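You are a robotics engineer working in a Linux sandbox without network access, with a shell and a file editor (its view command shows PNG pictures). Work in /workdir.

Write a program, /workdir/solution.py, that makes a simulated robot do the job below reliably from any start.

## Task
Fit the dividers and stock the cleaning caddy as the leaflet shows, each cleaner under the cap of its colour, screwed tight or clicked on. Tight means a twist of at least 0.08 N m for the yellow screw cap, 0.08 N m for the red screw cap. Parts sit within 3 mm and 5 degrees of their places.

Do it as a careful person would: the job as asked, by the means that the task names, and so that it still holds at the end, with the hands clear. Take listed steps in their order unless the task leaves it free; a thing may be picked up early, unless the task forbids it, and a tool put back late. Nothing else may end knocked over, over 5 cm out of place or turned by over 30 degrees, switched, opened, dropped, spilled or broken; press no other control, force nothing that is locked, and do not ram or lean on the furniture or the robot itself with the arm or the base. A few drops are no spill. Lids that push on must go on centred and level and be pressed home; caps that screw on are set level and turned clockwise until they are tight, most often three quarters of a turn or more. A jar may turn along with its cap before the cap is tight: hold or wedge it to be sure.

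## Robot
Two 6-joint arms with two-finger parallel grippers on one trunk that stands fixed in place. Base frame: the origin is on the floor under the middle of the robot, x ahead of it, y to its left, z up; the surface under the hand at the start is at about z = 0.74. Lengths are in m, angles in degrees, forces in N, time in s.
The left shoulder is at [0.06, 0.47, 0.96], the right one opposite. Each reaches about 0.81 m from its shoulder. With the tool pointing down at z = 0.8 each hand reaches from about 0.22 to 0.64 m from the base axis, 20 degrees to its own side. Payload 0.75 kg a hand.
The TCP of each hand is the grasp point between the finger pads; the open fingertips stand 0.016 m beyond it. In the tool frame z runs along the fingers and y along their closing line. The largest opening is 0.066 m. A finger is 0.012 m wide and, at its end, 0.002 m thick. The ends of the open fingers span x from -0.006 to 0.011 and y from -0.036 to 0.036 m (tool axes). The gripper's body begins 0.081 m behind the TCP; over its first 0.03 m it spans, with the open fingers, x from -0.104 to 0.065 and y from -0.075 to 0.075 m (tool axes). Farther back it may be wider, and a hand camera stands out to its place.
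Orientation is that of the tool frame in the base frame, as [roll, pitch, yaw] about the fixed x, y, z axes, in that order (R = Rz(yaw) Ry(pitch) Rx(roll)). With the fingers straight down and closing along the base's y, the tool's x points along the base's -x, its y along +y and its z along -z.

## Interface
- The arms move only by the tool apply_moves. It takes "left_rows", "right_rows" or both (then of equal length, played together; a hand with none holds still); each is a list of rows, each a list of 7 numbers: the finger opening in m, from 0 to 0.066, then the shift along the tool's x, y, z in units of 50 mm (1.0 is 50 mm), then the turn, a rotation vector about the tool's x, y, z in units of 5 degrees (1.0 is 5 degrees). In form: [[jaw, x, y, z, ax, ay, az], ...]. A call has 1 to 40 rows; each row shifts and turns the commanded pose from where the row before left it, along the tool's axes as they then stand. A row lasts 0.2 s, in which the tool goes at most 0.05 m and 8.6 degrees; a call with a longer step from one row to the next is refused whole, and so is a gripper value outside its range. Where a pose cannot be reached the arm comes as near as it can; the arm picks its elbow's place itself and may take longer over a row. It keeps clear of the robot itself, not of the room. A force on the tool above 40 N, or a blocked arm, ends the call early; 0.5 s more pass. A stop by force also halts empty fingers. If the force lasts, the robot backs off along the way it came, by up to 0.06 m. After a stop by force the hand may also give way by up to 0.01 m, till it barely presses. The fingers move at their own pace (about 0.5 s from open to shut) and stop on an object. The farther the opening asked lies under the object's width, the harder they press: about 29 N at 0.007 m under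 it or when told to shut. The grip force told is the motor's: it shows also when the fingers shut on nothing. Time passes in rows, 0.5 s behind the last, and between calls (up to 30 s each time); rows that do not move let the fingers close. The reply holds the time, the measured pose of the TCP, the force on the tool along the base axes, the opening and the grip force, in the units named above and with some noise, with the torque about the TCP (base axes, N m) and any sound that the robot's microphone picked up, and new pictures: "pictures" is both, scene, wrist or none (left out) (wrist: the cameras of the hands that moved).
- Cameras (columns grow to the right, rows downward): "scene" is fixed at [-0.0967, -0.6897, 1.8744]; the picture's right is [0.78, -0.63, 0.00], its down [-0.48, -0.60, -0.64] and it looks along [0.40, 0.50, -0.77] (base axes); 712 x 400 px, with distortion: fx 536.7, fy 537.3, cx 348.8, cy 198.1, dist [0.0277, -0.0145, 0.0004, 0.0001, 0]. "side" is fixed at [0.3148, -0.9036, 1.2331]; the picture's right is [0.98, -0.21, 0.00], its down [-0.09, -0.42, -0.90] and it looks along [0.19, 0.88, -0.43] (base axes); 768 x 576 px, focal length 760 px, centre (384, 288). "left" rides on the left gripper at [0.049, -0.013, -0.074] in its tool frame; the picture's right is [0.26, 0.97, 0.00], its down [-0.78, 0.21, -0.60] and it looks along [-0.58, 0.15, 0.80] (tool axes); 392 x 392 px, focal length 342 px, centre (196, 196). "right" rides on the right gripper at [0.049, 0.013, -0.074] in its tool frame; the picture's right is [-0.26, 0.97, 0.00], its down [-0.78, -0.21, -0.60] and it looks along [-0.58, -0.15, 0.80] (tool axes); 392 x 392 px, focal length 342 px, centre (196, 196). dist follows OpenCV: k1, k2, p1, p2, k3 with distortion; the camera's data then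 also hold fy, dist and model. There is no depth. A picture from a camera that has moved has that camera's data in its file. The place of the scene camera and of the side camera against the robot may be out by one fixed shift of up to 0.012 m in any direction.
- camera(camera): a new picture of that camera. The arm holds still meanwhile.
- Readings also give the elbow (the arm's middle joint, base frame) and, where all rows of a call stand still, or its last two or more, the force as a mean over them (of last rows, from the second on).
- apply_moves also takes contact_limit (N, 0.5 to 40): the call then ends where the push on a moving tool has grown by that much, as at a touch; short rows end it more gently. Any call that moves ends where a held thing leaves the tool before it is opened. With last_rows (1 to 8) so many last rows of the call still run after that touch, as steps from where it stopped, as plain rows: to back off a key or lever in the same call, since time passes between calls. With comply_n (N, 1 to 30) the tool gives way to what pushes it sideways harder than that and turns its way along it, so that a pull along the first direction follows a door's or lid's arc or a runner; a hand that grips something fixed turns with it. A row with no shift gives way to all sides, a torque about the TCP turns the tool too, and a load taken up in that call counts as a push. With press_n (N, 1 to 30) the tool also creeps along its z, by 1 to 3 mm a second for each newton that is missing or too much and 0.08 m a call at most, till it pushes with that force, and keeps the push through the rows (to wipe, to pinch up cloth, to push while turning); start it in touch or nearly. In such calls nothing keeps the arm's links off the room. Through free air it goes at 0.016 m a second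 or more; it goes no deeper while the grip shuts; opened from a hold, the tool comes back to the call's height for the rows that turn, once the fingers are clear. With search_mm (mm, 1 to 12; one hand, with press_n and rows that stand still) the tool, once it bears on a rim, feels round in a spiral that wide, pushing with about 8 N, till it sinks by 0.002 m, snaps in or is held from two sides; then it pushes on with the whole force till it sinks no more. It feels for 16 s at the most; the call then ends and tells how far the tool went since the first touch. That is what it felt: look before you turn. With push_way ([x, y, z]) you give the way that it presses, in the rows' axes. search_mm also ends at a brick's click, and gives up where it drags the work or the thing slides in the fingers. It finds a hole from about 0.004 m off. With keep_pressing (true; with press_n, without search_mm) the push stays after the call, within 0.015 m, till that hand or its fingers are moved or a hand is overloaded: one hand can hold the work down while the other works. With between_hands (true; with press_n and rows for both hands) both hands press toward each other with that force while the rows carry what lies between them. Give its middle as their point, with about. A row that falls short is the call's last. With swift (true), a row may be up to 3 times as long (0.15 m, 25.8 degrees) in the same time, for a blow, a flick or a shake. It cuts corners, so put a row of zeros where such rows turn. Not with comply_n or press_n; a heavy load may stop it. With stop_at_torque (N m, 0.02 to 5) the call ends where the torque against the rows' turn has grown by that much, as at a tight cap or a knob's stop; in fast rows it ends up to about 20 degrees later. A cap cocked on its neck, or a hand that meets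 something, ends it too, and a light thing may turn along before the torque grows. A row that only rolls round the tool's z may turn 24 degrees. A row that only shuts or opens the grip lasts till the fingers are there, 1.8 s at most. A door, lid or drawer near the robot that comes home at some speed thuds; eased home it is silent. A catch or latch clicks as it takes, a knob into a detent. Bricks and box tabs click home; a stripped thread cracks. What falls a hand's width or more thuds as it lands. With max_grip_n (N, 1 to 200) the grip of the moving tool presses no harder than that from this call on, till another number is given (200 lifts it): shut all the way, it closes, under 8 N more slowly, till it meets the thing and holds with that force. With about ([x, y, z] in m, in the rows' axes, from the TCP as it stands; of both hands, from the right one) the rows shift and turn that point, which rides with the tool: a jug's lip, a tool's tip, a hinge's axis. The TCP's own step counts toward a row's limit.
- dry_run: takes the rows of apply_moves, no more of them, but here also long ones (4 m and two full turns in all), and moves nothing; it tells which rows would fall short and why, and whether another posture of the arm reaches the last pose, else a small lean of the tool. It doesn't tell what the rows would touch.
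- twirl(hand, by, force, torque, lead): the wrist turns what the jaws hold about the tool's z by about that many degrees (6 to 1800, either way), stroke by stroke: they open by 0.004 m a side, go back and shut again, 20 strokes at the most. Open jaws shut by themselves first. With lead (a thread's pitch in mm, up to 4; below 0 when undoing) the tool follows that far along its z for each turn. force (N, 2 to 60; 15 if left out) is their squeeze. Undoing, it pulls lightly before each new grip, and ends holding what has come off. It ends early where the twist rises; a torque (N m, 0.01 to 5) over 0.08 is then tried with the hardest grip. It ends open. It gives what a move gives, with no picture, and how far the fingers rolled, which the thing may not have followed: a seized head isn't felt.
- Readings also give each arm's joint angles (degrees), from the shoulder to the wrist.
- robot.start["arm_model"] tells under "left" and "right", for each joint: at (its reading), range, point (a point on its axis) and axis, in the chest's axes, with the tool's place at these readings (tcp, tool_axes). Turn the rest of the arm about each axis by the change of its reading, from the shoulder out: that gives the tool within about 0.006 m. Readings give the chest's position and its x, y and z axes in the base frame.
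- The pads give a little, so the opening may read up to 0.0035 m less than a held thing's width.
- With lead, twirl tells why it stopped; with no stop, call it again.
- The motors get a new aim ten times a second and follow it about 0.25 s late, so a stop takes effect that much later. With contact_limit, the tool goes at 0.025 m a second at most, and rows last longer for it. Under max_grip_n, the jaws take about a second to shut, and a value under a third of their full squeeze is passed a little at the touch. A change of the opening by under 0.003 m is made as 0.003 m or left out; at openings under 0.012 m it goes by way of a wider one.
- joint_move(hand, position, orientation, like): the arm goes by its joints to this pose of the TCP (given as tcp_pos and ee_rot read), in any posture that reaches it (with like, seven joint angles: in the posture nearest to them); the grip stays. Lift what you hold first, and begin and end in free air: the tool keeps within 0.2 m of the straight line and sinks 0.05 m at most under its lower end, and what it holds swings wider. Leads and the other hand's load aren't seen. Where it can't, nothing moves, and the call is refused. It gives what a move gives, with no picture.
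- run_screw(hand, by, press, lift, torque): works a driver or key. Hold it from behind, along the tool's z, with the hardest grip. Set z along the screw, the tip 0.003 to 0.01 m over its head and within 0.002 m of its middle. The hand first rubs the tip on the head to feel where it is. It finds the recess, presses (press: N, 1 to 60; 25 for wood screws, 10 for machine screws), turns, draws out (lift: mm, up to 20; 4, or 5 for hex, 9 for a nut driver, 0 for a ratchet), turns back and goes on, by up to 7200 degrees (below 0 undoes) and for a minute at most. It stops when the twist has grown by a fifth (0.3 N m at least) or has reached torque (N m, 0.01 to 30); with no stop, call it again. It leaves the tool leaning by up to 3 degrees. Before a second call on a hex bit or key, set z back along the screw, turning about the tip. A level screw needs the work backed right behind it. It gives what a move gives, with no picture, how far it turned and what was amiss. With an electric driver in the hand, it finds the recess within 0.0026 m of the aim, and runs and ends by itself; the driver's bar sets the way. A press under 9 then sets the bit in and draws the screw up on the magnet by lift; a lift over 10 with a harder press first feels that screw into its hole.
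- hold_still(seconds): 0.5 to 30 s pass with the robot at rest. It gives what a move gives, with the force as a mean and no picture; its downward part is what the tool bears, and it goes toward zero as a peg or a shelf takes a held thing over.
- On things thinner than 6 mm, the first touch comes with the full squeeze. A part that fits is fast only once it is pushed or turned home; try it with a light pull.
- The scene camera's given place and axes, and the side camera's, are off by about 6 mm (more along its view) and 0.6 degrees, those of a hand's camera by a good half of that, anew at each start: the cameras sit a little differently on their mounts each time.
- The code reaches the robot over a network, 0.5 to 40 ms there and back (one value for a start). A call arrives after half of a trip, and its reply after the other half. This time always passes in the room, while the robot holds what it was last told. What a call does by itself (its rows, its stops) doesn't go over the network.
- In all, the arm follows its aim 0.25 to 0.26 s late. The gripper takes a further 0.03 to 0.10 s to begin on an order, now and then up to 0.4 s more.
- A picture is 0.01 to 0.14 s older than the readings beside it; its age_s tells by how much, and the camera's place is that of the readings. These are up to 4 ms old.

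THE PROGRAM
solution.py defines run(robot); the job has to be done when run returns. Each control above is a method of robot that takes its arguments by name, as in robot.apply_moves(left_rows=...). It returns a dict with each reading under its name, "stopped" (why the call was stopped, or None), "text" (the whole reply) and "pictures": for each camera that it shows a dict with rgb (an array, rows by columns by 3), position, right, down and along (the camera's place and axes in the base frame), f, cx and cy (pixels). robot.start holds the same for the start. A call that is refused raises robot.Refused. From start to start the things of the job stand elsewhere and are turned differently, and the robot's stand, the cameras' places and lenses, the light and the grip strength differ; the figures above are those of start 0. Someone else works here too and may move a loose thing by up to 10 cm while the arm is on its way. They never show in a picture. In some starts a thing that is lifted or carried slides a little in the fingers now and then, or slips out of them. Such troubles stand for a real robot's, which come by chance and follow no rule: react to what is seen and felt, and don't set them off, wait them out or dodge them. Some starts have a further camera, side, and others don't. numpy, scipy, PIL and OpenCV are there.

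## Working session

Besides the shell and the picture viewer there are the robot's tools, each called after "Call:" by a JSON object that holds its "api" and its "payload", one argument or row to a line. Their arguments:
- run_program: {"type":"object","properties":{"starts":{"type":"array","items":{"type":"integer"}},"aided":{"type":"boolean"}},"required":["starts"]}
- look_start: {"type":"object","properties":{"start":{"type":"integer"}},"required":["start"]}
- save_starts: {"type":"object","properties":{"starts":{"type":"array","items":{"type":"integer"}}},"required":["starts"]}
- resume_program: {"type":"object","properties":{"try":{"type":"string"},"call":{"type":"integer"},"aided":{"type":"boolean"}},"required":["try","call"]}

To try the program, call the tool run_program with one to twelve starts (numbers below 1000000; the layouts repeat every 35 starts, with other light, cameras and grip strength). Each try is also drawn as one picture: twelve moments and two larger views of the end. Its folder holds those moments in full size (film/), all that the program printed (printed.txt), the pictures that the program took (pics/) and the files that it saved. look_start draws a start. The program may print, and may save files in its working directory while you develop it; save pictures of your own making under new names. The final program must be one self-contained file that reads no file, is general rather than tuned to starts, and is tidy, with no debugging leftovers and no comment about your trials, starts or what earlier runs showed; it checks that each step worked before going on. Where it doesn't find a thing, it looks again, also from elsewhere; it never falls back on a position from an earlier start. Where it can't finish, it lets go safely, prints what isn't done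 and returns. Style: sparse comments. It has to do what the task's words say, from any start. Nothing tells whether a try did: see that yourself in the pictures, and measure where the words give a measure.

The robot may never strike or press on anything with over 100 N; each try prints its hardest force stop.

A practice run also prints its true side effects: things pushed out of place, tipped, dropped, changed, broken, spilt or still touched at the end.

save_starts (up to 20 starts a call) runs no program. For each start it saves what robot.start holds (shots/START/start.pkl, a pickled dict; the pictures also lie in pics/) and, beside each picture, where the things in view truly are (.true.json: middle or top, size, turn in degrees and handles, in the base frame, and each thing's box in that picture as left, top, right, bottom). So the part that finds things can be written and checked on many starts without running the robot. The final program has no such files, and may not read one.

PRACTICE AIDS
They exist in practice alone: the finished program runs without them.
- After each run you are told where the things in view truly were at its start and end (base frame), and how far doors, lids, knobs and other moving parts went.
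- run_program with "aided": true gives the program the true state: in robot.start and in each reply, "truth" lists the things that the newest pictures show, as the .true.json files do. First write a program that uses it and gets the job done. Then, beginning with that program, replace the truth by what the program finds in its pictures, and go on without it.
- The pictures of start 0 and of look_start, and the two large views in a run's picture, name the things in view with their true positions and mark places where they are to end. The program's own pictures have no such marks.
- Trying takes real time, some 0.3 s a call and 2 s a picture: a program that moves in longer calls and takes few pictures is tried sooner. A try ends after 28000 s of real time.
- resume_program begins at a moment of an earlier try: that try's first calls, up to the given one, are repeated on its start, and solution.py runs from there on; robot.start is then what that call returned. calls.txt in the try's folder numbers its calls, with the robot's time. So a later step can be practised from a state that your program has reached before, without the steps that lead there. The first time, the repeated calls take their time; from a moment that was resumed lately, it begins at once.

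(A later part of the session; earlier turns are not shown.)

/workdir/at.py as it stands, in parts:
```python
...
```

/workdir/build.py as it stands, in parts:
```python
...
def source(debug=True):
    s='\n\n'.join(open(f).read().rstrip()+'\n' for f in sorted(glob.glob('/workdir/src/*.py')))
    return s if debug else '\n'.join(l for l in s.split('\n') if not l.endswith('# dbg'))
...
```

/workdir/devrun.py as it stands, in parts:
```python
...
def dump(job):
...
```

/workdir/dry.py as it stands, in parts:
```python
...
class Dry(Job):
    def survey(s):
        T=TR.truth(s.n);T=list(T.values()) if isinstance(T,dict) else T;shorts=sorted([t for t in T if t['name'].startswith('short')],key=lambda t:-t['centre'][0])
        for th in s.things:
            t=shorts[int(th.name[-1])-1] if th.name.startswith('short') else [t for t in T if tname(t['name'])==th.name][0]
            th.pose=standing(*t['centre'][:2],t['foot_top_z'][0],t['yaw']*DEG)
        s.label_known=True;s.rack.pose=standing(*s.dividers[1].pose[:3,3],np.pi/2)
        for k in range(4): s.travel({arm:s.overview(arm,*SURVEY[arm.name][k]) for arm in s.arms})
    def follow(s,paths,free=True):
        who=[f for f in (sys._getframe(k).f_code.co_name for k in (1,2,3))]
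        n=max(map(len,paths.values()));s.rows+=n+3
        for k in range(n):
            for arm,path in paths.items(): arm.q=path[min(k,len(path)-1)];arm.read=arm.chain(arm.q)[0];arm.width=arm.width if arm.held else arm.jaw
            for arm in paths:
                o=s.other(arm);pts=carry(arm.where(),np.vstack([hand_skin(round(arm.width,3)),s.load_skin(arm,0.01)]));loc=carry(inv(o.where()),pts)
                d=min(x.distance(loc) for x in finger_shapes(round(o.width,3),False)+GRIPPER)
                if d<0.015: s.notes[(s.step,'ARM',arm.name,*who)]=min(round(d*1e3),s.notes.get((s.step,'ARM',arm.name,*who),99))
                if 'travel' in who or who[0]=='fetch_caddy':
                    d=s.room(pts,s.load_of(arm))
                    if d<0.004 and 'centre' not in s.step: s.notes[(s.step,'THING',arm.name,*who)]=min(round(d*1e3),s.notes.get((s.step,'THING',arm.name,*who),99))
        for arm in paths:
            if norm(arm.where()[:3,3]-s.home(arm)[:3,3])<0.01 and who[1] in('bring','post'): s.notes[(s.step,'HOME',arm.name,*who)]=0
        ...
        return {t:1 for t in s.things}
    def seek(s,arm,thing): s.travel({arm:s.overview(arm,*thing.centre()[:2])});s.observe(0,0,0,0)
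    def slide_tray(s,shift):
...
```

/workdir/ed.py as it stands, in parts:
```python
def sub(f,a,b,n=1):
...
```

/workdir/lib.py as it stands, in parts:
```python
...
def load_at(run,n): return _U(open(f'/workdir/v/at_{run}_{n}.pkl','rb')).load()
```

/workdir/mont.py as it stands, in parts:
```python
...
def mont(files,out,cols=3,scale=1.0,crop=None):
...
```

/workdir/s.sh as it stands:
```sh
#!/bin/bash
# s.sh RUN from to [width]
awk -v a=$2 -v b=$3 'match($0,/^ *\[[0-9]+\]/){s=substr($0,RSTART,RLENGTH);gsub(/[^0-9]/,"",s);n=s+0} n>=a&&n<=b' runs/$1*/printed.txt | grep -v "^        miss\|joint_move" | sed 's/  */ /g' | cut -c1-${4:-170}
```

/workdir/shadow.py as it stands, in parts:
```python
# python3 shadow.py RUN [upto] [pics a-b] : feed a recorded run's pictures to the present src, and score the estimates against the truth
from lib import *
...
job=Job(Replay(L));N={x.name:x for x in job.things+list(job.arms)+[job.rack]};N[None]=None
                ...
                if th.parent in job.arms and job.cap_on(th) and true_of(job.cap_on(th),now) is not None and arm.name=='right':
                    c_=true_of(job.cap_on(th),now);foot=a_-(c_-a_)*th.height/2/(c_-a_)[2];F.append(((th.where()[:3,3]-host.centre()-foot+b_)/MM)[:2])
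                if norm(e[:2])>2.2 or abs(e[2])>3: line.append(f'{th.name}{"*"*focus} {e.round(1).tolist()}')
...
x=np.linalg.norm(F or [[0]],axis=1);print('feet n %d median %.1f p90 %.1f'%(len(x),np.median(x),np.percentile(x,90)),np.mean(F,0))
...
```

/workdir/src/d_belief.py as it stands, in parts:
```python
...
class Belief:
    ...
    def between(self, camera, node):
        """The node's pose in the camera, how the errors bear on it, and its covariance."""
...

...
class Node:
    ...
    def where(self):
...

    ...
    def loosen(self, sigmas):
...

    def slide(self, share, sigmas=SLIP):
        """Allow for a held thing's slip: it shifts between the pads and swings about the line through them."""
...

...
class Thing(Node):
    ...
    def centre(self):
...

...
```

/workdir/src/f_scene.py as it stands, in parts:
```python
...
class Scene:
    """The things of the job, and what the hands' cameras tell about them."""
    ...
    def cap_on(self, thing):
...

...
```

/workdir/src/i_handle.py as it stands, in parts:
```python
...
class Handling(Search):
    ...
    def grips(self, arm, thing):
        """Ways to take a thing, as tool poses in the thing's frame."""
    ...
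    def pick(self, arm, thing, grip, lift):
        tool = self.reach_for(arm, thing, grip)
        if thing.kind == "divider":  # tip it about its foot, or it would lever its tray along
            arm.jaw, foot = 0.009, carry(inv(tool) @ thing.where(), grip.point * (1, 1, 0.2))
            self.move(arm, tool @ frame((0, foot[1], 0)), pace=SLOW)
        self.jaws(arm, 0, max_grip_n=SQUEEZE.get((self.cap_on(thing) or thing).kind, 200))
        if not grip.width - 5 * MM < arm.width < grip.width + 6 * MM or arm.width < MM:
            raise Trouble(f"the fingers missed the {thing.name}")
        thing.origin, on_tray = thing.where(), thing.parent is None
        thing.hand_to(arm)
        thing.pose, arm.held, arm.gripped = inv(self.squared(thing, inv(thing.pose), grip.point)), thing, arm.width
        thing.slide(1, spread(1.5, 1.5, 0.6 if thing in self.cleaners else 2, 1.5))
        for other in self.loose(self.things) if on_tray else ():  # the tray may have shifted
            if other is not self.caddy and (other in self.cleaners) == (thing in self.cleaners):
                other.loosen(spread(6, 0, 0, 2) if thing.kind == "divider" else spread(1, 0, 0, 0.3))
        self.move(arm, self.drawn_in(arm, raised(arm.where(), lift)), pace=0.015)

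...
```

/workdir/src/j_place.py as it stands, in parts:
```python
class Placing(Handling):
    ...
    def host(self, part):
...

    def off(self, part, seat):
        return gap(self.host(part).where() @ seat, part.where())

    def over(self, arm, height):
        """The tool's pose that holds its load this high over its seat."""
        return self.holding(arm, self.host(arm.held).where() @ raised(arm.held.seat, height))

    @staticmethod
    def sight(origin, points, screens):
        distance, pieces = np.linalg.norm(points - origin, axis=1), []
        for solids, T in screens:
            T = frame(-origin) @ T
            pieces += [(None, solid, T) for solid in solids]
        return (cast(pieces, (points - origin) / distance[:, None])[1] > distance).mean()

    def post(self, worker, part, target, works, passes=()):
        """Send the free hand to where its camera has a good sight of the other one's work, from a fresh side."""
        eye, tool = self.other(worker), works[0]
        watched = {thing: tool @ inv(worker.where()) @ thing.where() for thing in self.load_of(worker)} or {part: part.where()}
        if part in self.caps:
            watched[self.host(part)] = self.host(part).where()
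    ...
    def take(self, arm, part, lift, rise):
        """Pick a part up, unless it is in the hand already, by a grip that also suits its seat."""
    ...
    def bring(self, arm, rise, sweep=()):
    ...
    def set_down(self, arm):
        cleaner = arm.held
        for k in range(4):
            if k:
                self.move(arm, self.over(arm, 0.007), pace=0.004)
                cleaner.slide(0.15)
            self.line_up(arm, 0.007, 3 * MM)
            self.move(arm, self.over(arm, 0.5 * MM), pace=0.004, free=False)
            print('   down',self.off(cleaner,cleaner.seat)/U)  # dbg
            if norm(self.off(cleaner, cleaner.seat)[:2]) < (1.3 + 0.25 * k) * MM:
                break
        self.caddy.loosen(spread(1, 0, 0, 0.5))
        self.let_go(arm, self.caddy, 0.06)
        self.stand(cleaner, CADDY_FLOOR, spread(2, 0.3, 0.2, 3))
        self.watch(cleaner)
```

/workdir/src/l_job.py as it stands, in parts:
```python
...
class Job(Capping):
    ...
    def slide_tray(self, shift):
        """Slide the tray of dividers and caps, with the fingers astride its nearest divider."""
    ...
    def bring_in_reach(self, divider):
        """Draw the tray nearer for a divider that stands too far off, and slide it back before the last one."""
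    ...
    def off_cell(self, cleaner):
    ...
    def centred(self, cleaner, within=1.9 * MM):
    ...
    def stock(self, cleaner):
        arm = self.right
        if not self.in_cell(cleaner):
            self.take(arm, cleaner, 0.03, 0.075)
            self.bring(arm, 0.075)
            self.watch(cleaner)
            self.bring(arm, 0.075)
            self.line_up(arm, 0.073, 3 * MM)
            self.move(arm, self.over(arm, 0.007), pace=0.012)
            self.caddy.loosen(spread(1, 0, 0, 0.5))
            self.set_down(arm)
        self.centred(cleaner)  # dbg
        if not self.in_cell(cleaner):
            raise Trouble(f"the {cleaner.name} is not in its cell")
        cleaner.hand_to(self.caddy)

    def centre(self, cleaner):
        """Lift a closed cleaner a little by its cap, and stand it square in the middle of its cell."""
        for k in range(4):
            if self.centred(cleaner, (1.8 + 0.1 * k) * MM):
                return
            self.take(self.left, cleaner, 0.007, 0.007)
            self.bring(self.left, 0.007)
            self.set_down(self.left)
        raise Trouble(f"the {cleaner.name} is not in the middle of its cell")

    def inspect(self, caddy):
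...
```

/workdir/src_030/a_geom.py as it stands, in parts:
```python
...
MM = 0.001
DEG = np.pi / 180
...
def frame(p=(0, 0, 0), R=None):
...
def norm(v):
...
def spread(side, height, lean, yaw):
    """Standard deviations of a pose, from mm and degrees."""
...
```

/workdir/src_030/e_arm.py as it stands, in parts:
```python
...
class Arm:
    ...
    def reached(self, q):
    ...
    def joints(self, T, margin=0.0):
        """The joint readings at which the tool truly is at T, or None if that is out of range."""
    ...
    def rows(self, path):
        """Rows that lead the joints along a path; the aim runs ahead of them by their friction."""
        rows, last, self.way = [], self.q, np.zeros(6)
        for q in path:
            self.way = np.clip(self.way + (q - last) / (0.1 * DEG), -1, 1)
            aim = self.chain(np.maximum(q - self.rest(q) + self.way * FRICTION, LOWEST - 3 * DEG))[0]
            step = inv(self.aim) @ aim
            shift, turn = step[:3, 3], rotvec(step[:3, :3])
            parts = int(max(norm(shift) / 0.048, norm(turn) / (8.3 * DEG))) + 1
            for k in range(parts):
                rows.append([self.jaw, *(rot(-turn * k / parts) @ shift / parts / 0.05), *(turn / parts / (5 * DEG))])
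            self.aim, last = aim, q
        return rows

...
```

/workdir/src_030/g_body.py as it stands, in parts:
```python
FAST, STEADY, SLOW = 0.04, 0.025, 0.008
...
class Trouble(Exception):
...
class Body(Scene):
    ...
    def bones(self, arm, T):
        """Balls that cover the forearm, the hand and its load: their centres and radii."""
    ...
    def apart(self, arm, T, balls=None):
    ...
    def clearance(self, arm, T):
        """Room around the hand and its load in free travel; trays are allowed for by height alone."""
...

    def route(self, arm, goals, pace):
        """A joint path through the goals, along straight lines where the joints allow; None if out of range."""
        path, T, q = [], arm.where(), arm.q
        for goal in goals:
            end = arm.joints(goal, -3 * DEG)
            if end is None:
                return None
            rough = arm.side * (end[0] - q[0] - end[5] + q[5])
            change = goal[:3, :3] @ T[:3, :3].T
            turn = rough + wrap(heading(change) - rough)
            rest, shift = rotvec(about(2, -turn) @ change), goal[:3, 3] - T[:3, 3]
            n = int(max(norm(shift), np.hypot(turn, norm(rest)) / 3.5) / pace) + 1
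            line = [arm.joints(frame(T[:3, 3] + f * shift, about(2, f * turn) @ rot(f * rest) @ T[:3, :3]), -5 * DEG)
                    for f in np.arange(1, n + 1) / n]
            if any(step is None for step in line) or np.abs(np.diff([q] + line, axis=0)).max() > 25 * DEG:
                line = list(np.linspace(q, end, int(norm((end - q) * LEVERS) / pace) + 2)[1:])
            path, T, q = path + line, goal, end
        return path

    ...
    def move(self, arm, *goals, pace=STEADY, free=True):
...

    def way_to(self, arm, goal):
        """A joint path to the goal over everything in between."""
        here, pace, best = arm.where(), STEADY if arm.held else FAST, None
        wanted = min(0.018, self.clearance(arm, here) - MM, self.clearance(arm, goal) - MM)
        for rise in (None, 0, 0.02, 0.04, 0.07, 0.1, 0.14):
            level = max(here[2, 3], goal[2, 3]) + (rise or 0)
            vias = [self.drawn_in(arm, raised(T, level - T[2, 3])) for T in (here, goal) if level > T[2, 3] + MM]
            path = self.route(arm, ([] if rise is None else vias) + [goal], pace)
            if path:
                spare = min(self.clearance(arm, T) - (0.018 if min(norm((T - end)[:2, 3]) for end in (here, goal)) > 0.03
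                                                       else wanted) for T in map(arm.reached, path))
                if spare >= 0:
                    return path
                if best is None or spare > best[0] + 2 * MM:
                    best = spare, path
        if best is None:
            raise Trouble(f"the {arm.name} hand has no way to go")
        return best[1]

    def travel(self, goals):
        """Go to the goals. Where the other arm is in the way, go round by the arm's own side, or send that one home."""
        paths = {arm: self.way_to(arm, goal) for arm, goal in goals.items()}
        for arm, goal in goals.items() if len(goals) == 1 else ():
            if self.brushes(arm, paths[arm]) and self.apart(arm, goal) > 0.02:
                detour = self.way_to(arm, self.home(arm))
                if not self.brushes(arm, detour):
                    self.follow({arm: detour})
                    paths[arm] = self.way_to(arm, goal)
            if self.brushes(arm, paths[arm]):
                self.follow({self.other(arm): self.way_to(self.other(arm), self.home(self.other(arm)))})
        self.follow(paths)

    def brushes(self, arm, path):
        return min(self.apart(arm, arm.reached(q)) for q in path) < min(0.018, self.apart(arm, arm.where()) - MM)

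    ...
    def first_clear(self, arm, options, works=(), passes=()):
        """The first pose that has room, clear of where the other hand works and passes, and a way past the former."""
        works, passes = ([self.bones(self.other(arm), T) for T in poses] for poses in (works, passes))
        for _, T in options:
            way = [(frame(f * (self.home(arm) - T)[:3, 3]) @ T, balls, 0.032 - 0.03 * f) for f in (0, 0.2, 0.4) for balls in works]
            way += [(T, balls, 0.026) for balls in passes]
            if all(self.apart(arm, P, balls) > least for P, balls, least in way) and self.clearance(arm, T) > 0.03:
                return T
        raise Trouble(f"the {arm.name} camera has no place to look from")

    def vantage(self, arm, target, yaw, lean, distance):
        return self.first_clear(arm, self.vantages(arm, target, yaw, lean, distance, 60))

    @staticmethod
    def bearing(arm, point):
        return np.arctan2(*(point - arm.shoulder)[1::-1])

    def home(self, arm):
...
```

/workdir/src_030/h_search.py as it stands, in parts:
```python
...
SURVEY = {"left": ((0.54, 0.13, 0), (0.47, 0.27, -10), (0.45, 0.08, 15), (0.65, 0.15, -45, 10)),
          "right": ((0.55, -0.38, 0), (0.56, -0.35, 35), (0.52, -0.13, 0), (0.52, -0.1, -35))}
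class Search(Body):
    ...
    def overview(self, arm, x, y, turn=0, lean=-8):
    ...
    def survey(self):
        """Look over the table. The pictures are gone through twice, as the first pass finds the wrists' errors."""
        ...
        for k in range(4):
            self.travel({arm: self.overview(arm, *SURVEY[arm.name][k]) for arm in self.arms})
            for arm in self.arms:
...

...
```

```bash
cd /workdir && python3 - <<'E'
s=open('shadow.py').read()
s=s.replace("F.append(((th.where()[:3,3]-host.centre()-foot+b_)/MM)[:2])","F.append(((th.where()[:3,3]-host.centre()-foot+b_)/MM)[:2]);print('FOOT',n,th.name,F[-1],'cap',((job.cap_on(th).centre()-host.centre()-c_+b_)/MM),'est lean',th.where()[:2,2]/DEG,'true',(c_-a_)[:2]/(c_-a_)[2]/DEG,[t['tilt'] for t in now if t['name']==th.name],'tool',-job.left.where()[:2,2]/DEG)")
s+="pickle.dump(E,open('v/E_%s.pkl'%sys.argv[1],'wb'))\nfor th in job.cleaners:\n    x=np.array([e[4] for e in E if e[1]==th.name and not e[2]][-12:])\n    if len(x): print('  last',th.name,x.mean(0),x[-1])\n"
open('shadow.py','w').write(s)
E
export OMP_NUM_THREADS=1; (OV="492 493 495 496 530 531" python3 shadow.py 030_start50 600 > v/a.txt 2>&1) & (python3 shadow.py 030_start46 > v/b.txt 2>&1); wait; grep FOOT v/shadow_030_start50.txt; grep last v/a.txt v/b.txt; grep JUDGE runs/030_start46/printed.txt
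```

```text
FOOT 411 yellow bottle [  1.25  -2.79] cap [ -0.89   0.04   0.09] est lean [  0.07   0.40] true [  1.10  -1.10] [1] tool [  0.58   0.03]
FOOT 415 yellow bottle [  1.23  -0.80] cap [ -0.59  -0.44   0.50] est lean [  0.23   0.19] true [  1.10   0.00] [1] tool [  0.87  -0.18]
FOOT 419 yellow bottle [ -0.47  -1.36] cap [  0.08  -0.81   0.08] est lean [  0.36   0.30] true [  0.00   0.00] [1] tool [  1.03  -0.14]
FOOT 423 yellow bottle [ -0.56  -1.98] cap [ -0.06  -0.45   0.05] est lean [  0.30  -0.28] true [  0.00  -1.10] [1] tool [  0.88  -0.49]
FOOT 440 yellow bottle [ -0.33  -0.15] cap [  0.18   0.44  -1.12] est lean [ -0.79   0.36] true [ -1.10   0.00] [0] tool [ -0.06   0.60]
FOOT 443 yellow bottle [  1.62  -0.88] cap [ -0.60   0.15  -0.93] est lean [ -0.05  -1.60] true [  1.10  -2.20] [2] tool [  0.70  -1.36]
FOOT 493 blue can [ -0.49  -0.19] cap [  0.24   0.59  -0.82] est lean [  0.19   0.34] true [  0.00   0.00] [0] tool [  0.10  -0.23]
FOOT 496 blue can [ -0.49   0.88] cap [ -0.05  -0.15  -0.69] est lean [  1.13  -0.55] true [  1.08   0.00] [1] tool [  1.00  -1.05]
FOOT 512 blue can [ -0.48  -2.16] cap [ -0.03  -0.07  -1.15] est lean [  0.04   1.01] true [  0.00   0.00] [0] tool [  0.16   0.10]
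FOOT 515 blue can [  0.38  -2.38] cap [  0.23   0.29  -1.36] est lean [  0.82   0.22] true [  1.08  -1.08] [1] tool [  1.11  -0.71]
FOOT 531 blue can [  0.46  -0.39] cap [ -0.67  -0.21  -1.09] est lean [  0.34   1.12] true [  1.06   1.06] [1] tool [  0.10   0.25]
FOOT 534 blue can [ -1.21  -1.79] cap [ -0.01   0.67  -0.72] est lean [  0.40  -0.97] true [  0.00  -2.16] [2] tool [  0.33  -1.88]
FOOT 550 blue can [ -1.48  -3.85] cap [ -0.41   1.09  -0.83] est lean [ -0.72   1.32] true [ -1.06  -1.06] [1] tool [ -0.21  -0.16]
FOOT 553 blue can [ -1.60  -4.64] cap [ -0.51   0.59  -0.83] est lean [  0.35   0.37] true [  0.00  -2.16] [1] tool [  0.94  -0.90]
FOOT 557 blue can [  1.32  -3.49] cap [ -0.25   0.39  -1.41] est lean [  0.11   0.78] true [  1.08  -1.08] [2] tool [  1.11  -1.08]
FOOT 561 blue can [  0.13  -3.99] cap [ -0.05   0.87  -0.52] est lean [  0.80   0.18] true [  1.08  -2.16] [2] tool [  1.49  -1.05]
FOOT 590 blue can [  1.71   0.59] cap [ -0.45   0.21  -0.58] est lean [ -0.19   0.84] true [  1.08   1.08] [0] tool [ -0.24  -0.13]
FOOT 593 blue can [ -0.88  -0.44] cap [  0.26  -0.34  -1.14] est lean [  0.37   0.01] true [  0.00   0.00] [1] tool [  0.41  -0.98]
FOOT 597 blue can [  0.33   0.22] cap [  0.01   0.52  -1.29] est lean [  0.73  -0.97] true [  1.08  -1.08] [2] tool [  0.67  -1.62]
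v/a.txt:  last yellow bottle [ -0.46   0.44  -0.25] [ -0.47   0.46  -0.25]
v/a.txt:  last blue can [ -0.84   0.15  -0.76] [ -0.92   0.23  -0.61]
v/a.txt:  last orange can [ -0.43   0.28   0.45] [ -0.39   0.30   0.45]
v/a.txt:  last green shaker [  0.12  -0.35   0.08] [  0.09  -0.37   0.07]
v/a.txt:  last purple shaker [ -0.15  -0.23   0.28] [ -0.13  -0.26   0.27]
v/a.txt:  last red bottle [  0.41   0.53   0.20] [  0.44   0.49   0.22]
v/b.txt:  last yellow bottle [  1.60  -1.32   0.32] [  1.43  -1.29   0.31]
v/b.txt:  last blue can [ -0.58  -0.63  -0.74] [ -0.84  -0.25  -0.74]
v/b.txt:  last orange can [ -1.93  -0.35  -1.08] [ -2.20   0.23  -1.09]
v/b.txt:  last green shaker [  1.53   0.54  -0.22] [  1.60   0.99  -0.22]
v/b.txt:  last purple shaker [ -0.15   0.93  -0.47] [ -0.24   1.46  -0.47]
v/b.txt:  last red bottle [ -1.35   1.44  -0.57] [ -1.16   1.99  -0.57]
JUDGE caddy [0.302, 0.015, 0.771] -94.0 est [  0.30   0.01   0.77] -94.5611835165679
JUDGE  long divider       [ -0.07   1.00  32.00] yaw 0 tilt 0 foot 4
JUDGE  short divider      [ 35.05   0.45  32.00] yaw -90 tilt 0 foot 4
JUDGE  short divider      [-33.06  -0.31  32.00] yaw -90 tilt 0 foot 4
JUDGE  yellow bottle      [-70.49  33.16  60.00] yaw 1 tilt 0 foot 4
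JUDGE  blue can           [ -0.38  34.06  67.00] yaw 4 tilt 0 foot 4
JUDGE  orange can         [ 68.73  34.88  67.00] yaw 3 tilt 0 foot 4
JUDGE  green shaker       [-68.80 -33.88  52.00] yaw 2 tilt 0 foot 4
JUDGE  purple shaker      [  0.31 -33.06  52.00] yaw 4 tilt 0 foot 4
JUDGE  red bottle         [ 70.42 -32.17  60.00] yaw 1 tilt 0 foot 4
JUDGE  yellow screw cap   [-70.49  33.16 112.00] yaw 32 tilt 0 foot 102
JUDGE  blue spray cap     [ -0.38  34.06 120.00] yaw 9 tilt 0 foot 104
JUDGE  orange spray cap   [ 68.73  34.88 120.00] yaw -45 tilt 0 foot 104
JUDGE  green shaker lid   [-68.80 -33.88  98.00] yaw 9 tilt 0 foot 90
JUDGE  purple shaker lid  [  0.31 -33.06  98.00] yaw -4 tilt 0 foot 90
JUDGE  red screw cap      [ 70.42 -32.17 112.00] yaw 89 tilt 0 foot 102
```

```bash
cd /workdir && cat > p1.py <<'E'
_f=Scene.fit
def fit(s,arm,pic,node,within=None):
    r=_f(s,arm,pic,node,within)
    if r[2] and n in (511,512,530,531,549,550) and 'blue' in node.name:
        print('FOOT  fit',n,arm.name,node.name,'share %.2f n %d'%(r[2].share,r[2].points),r[2].step/U,'lean before',s.cleaners[1].where()[:2,2]/DEG)
    return r
Scene.fit=fit
E
export OMP_NUM_THREADS=1; PATCH=p1.py OV="511 549" python3 shadow.py 030_start50 560 > v/a.txt 2>&1; grep FOOT v/shadow_030_start50.txt | tail -32; python3 -c "
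from mont import mont
mont(['v/ov/511.png','v/ov/549.png'],'v/m.png',2,1.8)"
```

```text
FOOT 411 yellow bottle [  1.25  -2.79] cap [ -0.89   0.04   0.09] est lean [  0.07   0.40] true [  1.10  -1.10] [1] tool [  0.58   0.03]
FOOT 415 yellow bottle [  1.23  -0.80] cap [ -0.59  -0.44   0.50] est lean [  0.23   0.19] true [  1.10   0.00] [1] tool [  0.87  -0.18]
FOOT 419 yellow bottle [ -0.47  -1.36] cap [  0.08  -0.81   0.08] est lean [  0.36   0.30] true [  0.00   0.00] [1] tool [  1.03  -0.14]
FOOT 423 yellow bottle [ -0.56  -1.98] cap [ -0.06  -0.45   0.05] est lean [  0.30  -0.28] true [  0.00  -1.10] [1] tool [  0.88  -0.49]
FOOT 440 yellow bottle [ -0.33  -0.15] cap [  0.18   0.44  -1.12] est lean [ -0.79   0.36] true [ -1.10   0.00] [0] tool [ -0.06   0.60]
FOOT 443 yellow bottle [  1.62  -0.88] cap [ -0.60   0.15  -0.93] est lean [ -0.05  -1.60] true [  1.10  -2.20] [2] tool [  0.70  -1.36]
FOOT 493 blue can [ -0.49  -0.19] cap [  0.24   0.59  -0.82] est lean [  0.19   0.34] true [  0.00   0.00] [0] tool [  0.10  -0.23]
FOOT 496 blue can [ -0.49   0.88] cap [ -0.05  -0.15  -0.69] est lean [  1.13  -0.55] true [  1.08   0.00] [1] tool [  1.00  -1.05]
FOOT  fit 511 left blue cap share 0.72 n 71 [  0.09   0.64   2.00  -0.73  -0.34  -0.69] lean before [  0.10   0.17]
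FOOT  fit 511 left blue can share 0.81 n 29 [ -0.30  -0.39  -0.68   0.19   0.06  -0.07] lean before [  0.09   1.04]
FOOT  fit 512 right blue cap share 1.00 n 15 [ -0.32   0.75  -0.27  -0.09   0.08  -0.03] lean before [  0.21   0.94]
FOOT  fit 512 right blue can share 1.00 n 17 [ -0.41  -0.08  -0.21   0.10  -0.19   0.08] lean before [  0.17   0.96]
FOOT 512 blue can [ -0.48  -2.16] cap [ -0.03  -0.07  -1.15] est lean [  0.04   1.01] true [  0.00   0.00] [0] tool [  0.16   0.10]
FOOT 515 blue can [  0.38  -2.38] cap [  0.23   0.29  -1.36] est lean [  0.82   0.22] true [  1.08  -1.08] [1] tool [  1.11  -0.71]
FOOT  fit 530 left blue cap share 0.75 n 72 [  0.13   0.83   1.31  -0.68  -0.02  -0.40] lean before [  0.11   0.39]
FOOT  fit 530 left blue can share 0.81 n 29 [ -1.51  -0.33  -0.54   0.19  -0.49  -0.24] lean before [ -0.15   0.99]
FOOT  fit 531 right blue cap share 0.76 n 17 [  1.01   1.27  -0.19  -0.12   0.10  -0.08] lean before [  0.37   1.24]
FOOT  fit 531 right blue can share 1.00 n 14 [  0.26   0.01   0.15  -0.04   0.11  -0.02] lean before [  0.28   1.19]
FOOT 531 blue can [  0.46  -0.39] cap [ -0.67  -0.21  -1.09] est lean [  0.34   1.12] true [  1.06   1.06] [1] tool [  0.10   0.25]
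FOOT 534 blue can [ -1.21  -1.79] cap [ -0.01   0.67  -0.72] est lean [  0.40  -0.97] true [  0.00  -2.16] [2] tool [  0.33  -1.88]
FOOT  fit 549 left blue cap share 0.54 n 70 [ -0.40   0.73  -0.67  -0.14   0.25  -0.29] lean before [ -0.33   0.03]
FOOT  fit 549 left blue can share 1.00 n 23 [ -1.15   2.59   1.94  -0.74  -0.20   0.01] lean before [ -0.33   0.03]
FOOT  fit 549 left blue cap share 0.50 n 74 [  0.55  -0.66  -0.51  -0.56  -0.11  -0.64] lean before [ -0.73   0.66]
FOOT  fit 549 left blue cap share 0.51 n 78 [  0.51  -0.83  -1.19   0.12  -0.00  -0.53] lean before [ -0.73   0.66]
FOOT  fit 550 right blue cap share 1.00 n 17 [  1.70   0.37  -0.40  -0.14   0.20  -0.16] lean before [ -0.79   1.36]
FOOT  fit 550 right blue can share 1.00 n 24 [  0.53  -0.02   0.09  -0.10  -0.43   0.46] lean before [ -0.91   1.44]
FOOT 550 blue can [ -1.48  -3.85] cap [ -0.41   1.09  -0.83] est lean [ -0.72   1.32] true [ -1.06  -1.06] [1] tool [ -0.21  -0.16]
FOOT 553 blue can [ -1.60  -4.64] cap [ -0.51   0.59  -0.83] est lean [  0.35   0.37] true [  0.00  -2.16] [1] tool [  0.94  -0.90]
FOOT 557 blue can [  1.32  -3.49] cap [ -0.25   0.39  -1.41] est lean [  0.11   0.78] true [  1.08  -1.08] [2] tool [  1.11  -1.08]
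```

View /workdir/v/m.png

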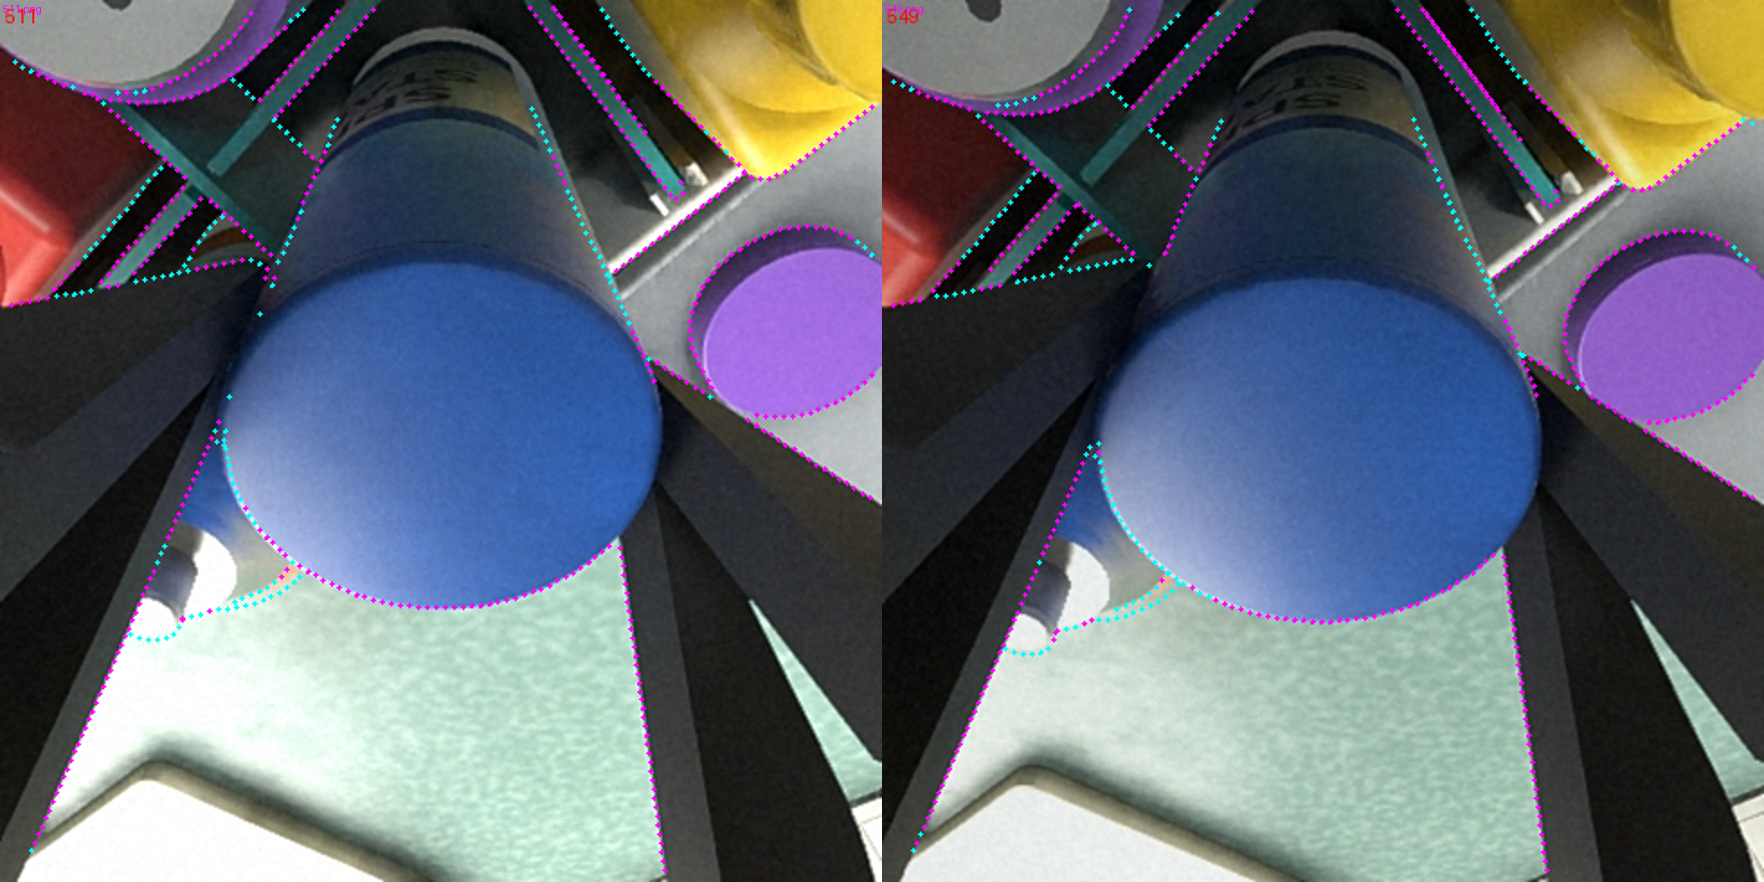

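```bash
cd /workdir && python3 - <<'E'
from ed import sub
sub('i_handle.py','''        thing.slide(1, spread(1.5, 1.5, 0.6 if thing in self.cleaners else 2, 1.5))
''','''        thing.slide(1, spread(1.5, 1.5, 0.1 if self.cap_on(thing) else 0.6 if thing in self.cleaners else 2, 1.5))
''')
sub('j_place.py','''                cleaner.slide(0.15)
''','''                cleaner.slide(1, spread(0.6, 1, 0.1 if self.cap_on(cleaner) else 0.4, 0.3))
''')
# the shoulder is slow to lift an outstretched arm
sub('e_arm.py','''            parts = int(max(norm(shift) / 0.048, norm(turn) / (8.3 * DEG))) + 1
''','''            lifting = (last[1] - q[1]) / np.interp(last[1], (0, 45 * DEG), (4.5 * DEG, 2.3 * DEG))  # or the shoulder lags
            parts = int(max(norm(shift) / 0.048, norm(turn) / (8.3 * DEG), lifting)) + 1
''')
sub('g_body.py','''    def route(self, arm, goals, pace):
        """A joint path through the goals, along straight lines where the joints allow; None if out of range."""
        path, T, q = [], arm.where(), arm.q
''','''    @staticmethod
    def route(arm, goals, pace, start=None):
        """A joint path through the goals, along straight lines where the joints allow; None if out of range."""
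        q = arm.q if start is None else start
        path, T = [], arm.reached(q)
''')
sub('g_body.py','''    def way_to(self, arm, goal):
        """A joint path to the goal over everything in between."""
        here, pace, best = arm.where(), STEADY if arm.held else FAST, None
''','''    def way_to(self, arm, goal, start=None):
        """A joint path to the goal over everything in between."""
        here, pace, best = arm.reached(arm.q if start is None else start), STEADY if arm.held else FAST, None
''')
sub('g_body.py','''([] if rise is None else vias) + [goal], pace)''','''([] if rise is None else vias) + [goal], pace, start)''')
sub('g_body.py','''    def travel(self, goals):
        """Go to the goals. Where the other arm is in the way, go round by the arm's own side, or send that one home."""
        paths = {arm: self.way_to(arm, goal) for arm, goal in goals.items()}
        for arm, goal in goals.items() if len(goals) == 1 else ():
            if self.brushes(arm, paths[arm]) and self.apart(arm, goal) > 0.02:
                detour = self.way_to(arm, self.home(arm))
                if not self.brushes(arm, detour):
                    self.follow({arm: detour})
                    paths[arm] = self.way_to(arm, goal)
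            if self.brushes(arm, paths[arm]):
                self.follow({self.other(arm): self.way_to(self.other(arm), self.home(self.other(arm)))})
        self.follow(paths)
''','''    def way_past(self, arm, goal):
        """A way to the goal past the other arm, if need be round by the arm's own side; None if there is none."""
        path = self.way_to(arm, goal)
        if self.brushes(arm, path):
            path = self.way_to(arm, self.home(arm))
            path = path + self.way_to(arm, goal, path[-1])
        return None if self.brushes(arm, path) else path

    def travel(self, arm, goal):
        """Go to the goal; the other arm goes home if it is in the way."""
        path, other = self.way_past(arm, goal), self.other(arm)
        if path is None:
            self.follow({other: self.way_to(other, self.home(other))})
        self.follow({arm: path or self.way_to(arm, goal)})
''')
sub('h_search.py','''            self.travel({arm: self.overview(arm, *SURVEY[arm.name][k]) for arm in self.arms})''',
'''            self.follow({arm: self.way_to(arm, self.overview(arm, *SURVEY[arm.name][k])) for arm in self.arms})''')
import re,glob
for f in glob.glob('src/*.py'):
    s=open(f).read();t=re.sub(r'self\.travel\(\{(\w+): (.*)\}\)',r'self.travel(\1, \2)',s)
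    if t!=s: open(f,'w').write(t)
s=open('dry.py').read()
s=s.replace("s.travel({arm:s.overview(arm,*SURVEY[arm.name][k]) for arm in s.arms})","s.follow({arm:s.way_to(arm,s.overview(arm,*SURVEY[arm.name][k])) for arm in s.arms})").replace("s.travel({arm:s.overview(arm,*thing.centre()[:2])})","s.travel(arm,s.overview(arm,*thing.centre()[:2]))")
open('dry.py','w').write(s)
E
grep -n "travel(" src/*.py; grep -n "HOME\|post az" v/dry0.txt | head -5
```

```text
src/g_body.py:196:    def travel(self, arm, goal):
src/h_search.py:93:                self.travel(each, self.overview(each, *spot))
src/h_search.py:110:                self.travel(eye, self.vantage(eye, self.caddy.centre(), wrap(facing), 0, 0.28 + 0.04 * (k // 2)))
src/i_handle.py:86:        self.travel(arm, self.drawn_in(arm, raised(thing.where() @ grip.tool, hover)))
src/i_handle.py:143:        self.travel(arm, self.holding(arm, raised(thing.origin, 0.02)))
src/i_handle.py:161:        self.travel(arm, self.drawn_in(arm, raised(tool, 0.02)))
src/j_place.py:67:        self.travel(eye, self.first_clear(eye, sorted(options, key=lambda option: option[0]), works, passes))
src/j_place.py:97:        self.travel(arm, self.over(arm, rise))
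src/k_caps.py:86:        self.travel(arm, self.drawn_in(arm, raised(tool, 0.03)))
src/l_job.py:28:                self.travel(eye, self.home(eye))
src/l_job.py:169:                self.travel(arm, self.vantage(arm, target, self.bearing(arm, target) + turn * DEG, -10 * DEG, 0.27))
src/l_job.py:269:                self.travel(arm, self.home(arm))
2:   post az 84 dip 32 dist 0.25
4:   post az 146 dip 42 dist 0.25
6:   post az -127 dip 42 dist 0.29
14:   post az -112 dip 32 dist 0.29
22:   post az -109 dip 32 dist 0.29
```

```bash
cd /workdir && python3 - <<'E'
from ed import sub
sub('g_body.py','''        works, passes = ([self.bones(self.other(arm), T) for T in poses] for poses in (works, passes))
        for _, T in options:
''','''        works, passes = ([self.bones(self.other(arm), T) for T in poses] for poses in (works, passes))
        cut_off = []
        for _, T in options:
''')
sub('g_body.py','''self.clearance(arm, T) > 0.03:
                return T
        raise Trouble(f"the {arm.name} camera has no place to look from")
''','''self.clearance(arm, T) > 0.03:
                if not works or self.way_past(arm, T):
                    return T
                cut_off.append(T)
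                if len(cut_off) == 8:
                    break
        if not cut_off:
            raise Trouble(f"the {arm.name} camera has no place to look from")
        return cut_off[0]
''')
sub('l_job.py','''            self.move(arm, self.over(arm, 0.007), pace=0.012)
            self.caddy.loosen(spread(1, 0, 0, 0.5))
''','''            for height, pace in ((0.04, 0.005), (0.007, SLOW)):
                self.move(arm, self.over(arm, height), pace=pace, free=False)
                self.caddy.loosen(spread(1, 0, 0, 0.5))
                print('   in',self.off(cleaner,cleaner.seat)/U)  # dbg
                if self.off(cleaner, cleaner.seat)[2] > height + 0.01:
                    raise Trouble(f"the {cleaner.name} does not go down")
''')
sub('l_job.py','''        for k in range(4):
            if self.centred(cleaner, (1.8 + 0.1 * k) * MM):
                return
            self.take(self.left, cleaner, 0.007, 0.007)
            self.bring(self.left, 0.007)
            self.set_down(self.left)
        raise Trouble(f"the {cleaner.name} is not in the middle of its cell")
''','''        tries, lead = 0, np.zeros(3)
        while not self.centred(cleaner, (1.8 + 0.08 * tries) * MM):
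            if tries == 4:
                raise Trouble(f"the {cleaner.name} is not in the middle of its cell")
            if tries:  # aim off by a part of the last miss
                lead -= np.clip(0.4 * self.off_cell(cleaner)[:3] @ self.caddy.where()[:3, :3], -1.5 * MM, 1.5 * MM) * (1, 1, 0)
            self.take(self.left, cleaner, 0.007, 0.007)
            cleaner.seat = frame(lead) @ cleaner.seat
            self.bring(self.left, 0.007)
            self.set_down(self.left)
            tries += 1
''')
E
grep -n "def bring_in_reach" -A 16 src/l_job.py; ./s.sh 030_start46 44 78 150 | grep -v sees
```

```text
68:    def bring_in_reach(self, divider):
69-        """Draw the tray nearer for a divider that stands too far off, and slide it back before the last one."""
70-        last = self.dividers[2]
71-        for _ in range(3):
72-            outward = divider.centre() - self.left.shoulder
73-            away = divider.where()[:3, 1] * (1, 1, 0) * np.sign(outward @ divider.where()[:3, 1])
74-            beyond, drawn = outward @ away - 0.6, (self.tray_place - last.centre()) @ away
75-            if divider is not last and beyond > 0.02:
76-                self.slide_tray(-beyond * away)
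77-            elif divider is last and drawn > 0.035:
78-                self.slide_tray((drawn - 0.02) * away)
79-            else:
80-                return
81-
82-    def lead_in(self, divider):
83-        """Dip one end into its guide, clear of the wall, and slide it up to the wall so that the other end clears."""
84-        end, seat = np.sign(inv(divider.pose)[0, 3]) or 1, self.caddy.where() @ divider.seat
[45] 65s 2 r [0.3641, 0.0446, 0.8018] w0.0025 g32.6 F[-1.1, -4.2, 2.0] 
[46] 66s 1 r [0.3638, 0.0439, 0.8001] w0.0137 g0.0 F[2.0, 3.3, 1.6] 
[47] 67s 4 r [0.3645, 0.0445, 0.8501] w0.0137 g0.0 F[0.6, 0.4, -2.2] 
[48] 68s 1 r [0.3652, 0.0462, 0.8554] w0.0655 g0.1 F[6.2, 9.7, -1.3] 
=== fetch_caddy caddy True call 50 t 68.1
[51] 71s 11 l [0.6355, 0.2129, 0.8295] w0.0659 g0.0 F[-6.5, 1.6, -0.3] 
[53] 73s 2 l [0.6352, 0.2147, 0.8134] w0.0202 g0.1 F[-0.5, 0.3, 1.3] 
[54] 74s 3 l [0.6335, 0.2142, 0.7852] w0.0202 g0.1 F[0.6, -1.0, 1.2] 
[55] 76s 5 l [0.6352, 0.2132, 0.7884] w0.0202 g0.0 F[-3.0, 0.2, 1.5] 
[56] 79s 15 l [0.5606, 0.2175, 0.7873] w0.0122 g0.4 F[7.9, -2.5, -2.5] 
[57] 80s 1 l [0.5588, 0.2143, 0.7874] w0.0263 g0.0 F[5.8, -2.3, -2.6] 
[58] 81s 4 l [0.556, 0.2151, 0.8343] w0.0263 g0.0 F[0.6, -1.4, -3.6] 
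[60] 85s 11 l [0.4751, 0.2171, 0.9855] w0.0263 g0.1 F[-5.1, 3.3, -1.1] 
[62] 87s 3 l [0.3654, 0.2138, 1.0246] w0.0263 g0.0 F[3.9, -3.4, 0.3] 
[64] 91s 15 r [0.2973, -0.32, 1.0035] w0.0655 g0.1 F[2.5, 0.7, 0.1] 
[65] 92s 6 l [0.3707, 0.1198, 1.021] w0.0263 g0.1 F[-3.7, 4.2, -1.3] 
 refit long divider 0.58 -> 0.94 [ 0.30 -1.56 -0.63 -0.40 -0.45 1.04]
grip long divider [ 70.00 0.00 45.00] cost 20 [176.62 19.76 95.35]
[67] 96s 12 l [0.6457, 0.2584, 0.8311] w0.0659 g0.1 F[-8.1, 2.2, 1.0] 
[69] 98s 2 l [0.6493, 0.2527, 0.8214] w0.0205 g0.1 F[-1.3, 0.3, 1.2] 
[70] 99s 4 l [0.6445, 0.2542, 0.7875] w0.0205 g0.1 F[0.9, -1.1, 1.0] 
[71] 100s 5 l [0.644, 0.2559, 0.7861] w0.0205 g0.1 F[1.4, -0.7, 1.4] 
[72] 102s 5 l [0.6441, 0.2545, 0.7851] w0.0205 g0.2 F[-3.6, 0.8, 2.0] 
[73] 103s 1 l [0.6429, 0.255, 0.7847] w0.0086 g0.1 F[9.9, -3.7, -2.3] 
[74] 104s 1 l [0.6431, 0.2552, 0.7848] w0.0022 g32.8 F[4.9, -2.2, -0.7] 
[75] 105s 3 l [0.6433, 0.2556, 0.8261] w0.0022 g33.2 F[0.8, -0.5, -2.7] 
[76] 108s 7 r [0.1987, -0.0784, 0.938] w0.0655 g0.1 F[-1.4, -2.4, 0.2] 
 post az -128 dip 41 dist 0.29
[77] 112s 17 l [0.2997, 0.1131, 0.8686] w0.0022 g33.2 F[3.0, -4.0, -1.5] 
```

```bash
cd /workdir && python3 - <<'E'
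from ed import sub
sub('l_job.py','''        """Draw the tray nearer for a divider that stands too far off, and slide it back before the last one."""
        last = self.dividers[2]
        for _ in range(3):
            outward = divider.centre() - self.left.shoulder
            away = divider.where()[:3, 1] * (1, 1, 0) * np.sign(outward @ divider.where()[:3, 1])
            beyond, drawn = outward @ away - 0.6, (self.tray_place - last.centre()) @ away
            if divider is not last and beyond > 0.02:
                self.slide_tray(-beyond * away)
''','''        """Draw the tray nearer if a slanted grip would jam a divider in its clips; slide it back before the last one."""
        arm, last = self.left, self.dividers[2]
        upright = [grip.tool for grip in self.grips(arm, divider) if abs(grip.tool[2, 1]) < 10 * DEG]
        for _ in range(3):
            T, beyond = divider.where(), 0
            away = T[:3, 1] * (1, 1, 0) * np.sign((T[:3, 3] - arm.shoulder) @ T[:3, 1])
            while beyond < 0.1 and all(arm.joints(frame(-beyond * away) @ T @ tool, 3 * DEG) is None for tool in upright):
                beyond += 0.003
            drawn = (self.tray_place - last.centre()) @ away
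            if divider is not last and beyond > 0.01:
                self.slide_tray(-(0.7 * beyond + 0.008) * away)
''')
E
cat > t34.py <<'E'
from lib import *
for r,n in(('030_start50',32),('030_start46',50),('029_start43',32)):
    job=load_at(r,n);job.slide_tray=lambda s:(print(r,'slide',s/MM),1/0)
    try: job.bring_in_reach(job.dividers[0]);print(r,'none')
    except ZeroDivisionError: pass
E
export OMP_NUM_THREADS=1; python3 at.py 030_start50 src_030 32 & python3 at.py 030_start46 src_030 50; python3 at.py 029_start43 src_029 32; wait; python3 t34.py; python3 dry.py 0 6 11 & python3 dry.py 15 8 3; wait
```

```text
030_start50 slide [-22.70   0.03  -0.00]
030_start46 slide [-49.99   0.80  -0.00]
029_start43 none
15 [] rows 2304 shots 165 54s []
     stock purple shaker ARM left follow travel post 10
8 [] rows 2237 shots 164 42s []
     stock purple shaker ARM left follow travel post 11
3 [] rows 2328 shots 169 45s []
     stock purple shaker ARM left follow travel post 10
0 [] rows 2336 shots 169 42s []
     stock purple shaker ARM left follow travel post 10
6 [] rows 2293 shots 165 54s []
     stock purple shaker ARM left follow travel post 10
11 [] rows 2485 shots 171 45s []
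     stock purple shaker ARM left follow travel post 10
```

```bash
cd /workdir && grep -n "grip\|post" v/dry0.txt | sed -n 1,60p; python3 - <<'E'
s=open('dry.py').read()
s=s.replace("                if d<0.015: s.notes","                if d<0.015: print('NEAR',s.step,arm.name,k,n,round(d*1e3),'balls %.0f'%(s.apart(arm,arm.where())/MM),arm.where()[:3,3],o.where()[:3,3])\n                if d<0.015: s.notes")
open('dry.py','w').write(s)
E
python3 dry.py 0; grep NEAR v/dry0.txt
```

```text
2:   post az 84 dip 32 dist 0.25
4:   post az 146 dip 42 dist 0.25
5:grip long divider [-70.00   0.00  45.00] cost 38 [167.25  19.54  85.67]
6:   post az -127 dip 42 dist 0.29
13:grip short divider 1 [-18.00   0.00  45.00] cost 20 [173.62  19.89  87.82]
14:   post az -112 dip 32 dist 0.29
21:grip short divider 2 [-32.00   0.00  45.00] cost 4 [180.00   0.00  90.00]
22:   post az -109 dip 32 dist 0.29
29:grip yellow bottle [  0.00   0.00  75.00] cost 38 [-180.00  20.00 -90.00]
30:   post az 92 dip 32 dist 0.33
31:   post az 137 dip 32 dist 0.29
38:grip blue can [  0.00   0.00  88.00] cost 2 [-180.00   0.00 -150.00]
39:   post az 44 dip 42 dist 0.38
40:   post az 147 dip 32 dist 0.29
47:grip orange can [  0.00   0.00  88.00] cost 7 [-180.00   0.00 -135.00]
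48:   post az 54 dip 32 dist 0.37
49:   post az 99 dip 32 dist 0.29
56:grip green shaker [  0.00   0.00  76.00] cost 16 [-180.00  10.00 -150.00]
57:   post az 41 dip 42 dist 0.38
58:   post az 84 dip 22 dist 0.25
65:grip purple shaker [  0.00   0.00  76.00] cost 5 [-180.00   0.00 -135.00]
66:   post az 81 dip 32 dist 0.33
67:   post az 36 dip 32 dist 0.38
74:grip red bottle [  0.00   0.00  80.00] cost 7 [180.00   0.00 180.00]
75:   post az 48 dip 32 dist 0.33
76:   post az 123 dip 32 dist 0.29
83:grip yellow cap [  0.00   0.00  13.30] cost 1 [180.00   0.00 135.00]
84:   post az -156 dip 32 dist 0.29
90:grip blue cap [  0.00   0.00  22.26] cost 6 [180.00   5.00 135.00]
91:   post az -68 dip 22 dist 0.29
99:grip orange cap [  0.00   0.00  22.26] cost 1 [180.00   0.00 165.00]
100:   post az -117 dip 22 dist 0.25
108:grip green cap [  0.00   0.00  12.00] cost 1 [180.00   0.00 150.00]
109:   post az -62 dip 42 dist 0.33
117:grip purple cap [  0.00   0.00  12.00] cost 0 [180.00   0.00 135.00]
118:   post az -79 dip 42 dist 0.33
126:grip red cap [  0.00   0.00  13.30] cost 1 [180.00   0.00 150.00]
127:   post az -110 dip 22 dist 0.25
0 [] rows 2336 shots 169 46s []
     stock purple shaker ARM left follow travel post 10
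NEAR stock purple shaker left 1 6 10 balls 27 [  0.36   0.21   0.93] [  0.27   0.03   0.90]
```

```bash
cd /workdir && python3 - <<'E'
from ed import sub
sub('g_body.py','''        """Go to the goal; the other arm goes home if it is in the way."""
        path, other = self.way_past(arm, goal), self.other(arm)
        if path is None:
            self.follow({other: self.way_to(other, self.home(other))})
        self.follow({arm: path or self.way_to(arm, goal)})
''','''        """Go to the goal, at half speed near the other arm; that one goes home if it is in the way."""
        path, other, eased = self.way_past(arm, goal), self.other(arm), [arm.q]
        if path is None:
            self.follow({other: self.way_to(other, self.home(other))})
        for q in path or self.way_to(arm, goal):
            eased += [(eased[-1] + q) / 2, q] if self.apart(arm, arm.reached(q)) < 0.05 else [q]
        self.follow({arm: eased[1:]})
''')
sub('g_body.py','''< min(0.018, self.apart(arm, arm.where()) - MM)''','''< min(0.022, self.apart(arm, arm.where()) - MM)''')
E
export OMP_NUM_THREADS=1; python3 dry.py 1 20 25 & python3 dry.py 12 17 33; wait
```

```text
1 [] rows 2474 shots 169 47s []
     stock purple shaker ARM left follow travel post 10
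20 [] rows 2539 shots 170 44s []
     stock purple shaker ARM left follow travel post 10
25 [] rows 2594 shots 166 45s []
     stock purple shaker ARM left follow travel post 10
12 [] rows 2422 shots 164 56s []
     stock purple shaker ARM left follow travel post 10
17 [] rows 2427 shots 164 58s []
     stock purple shaker ARM left follow travel post 11
33 [] rows 2431 shots 164 55s []
     stock purple shaker ARM left follow travel post 10
```

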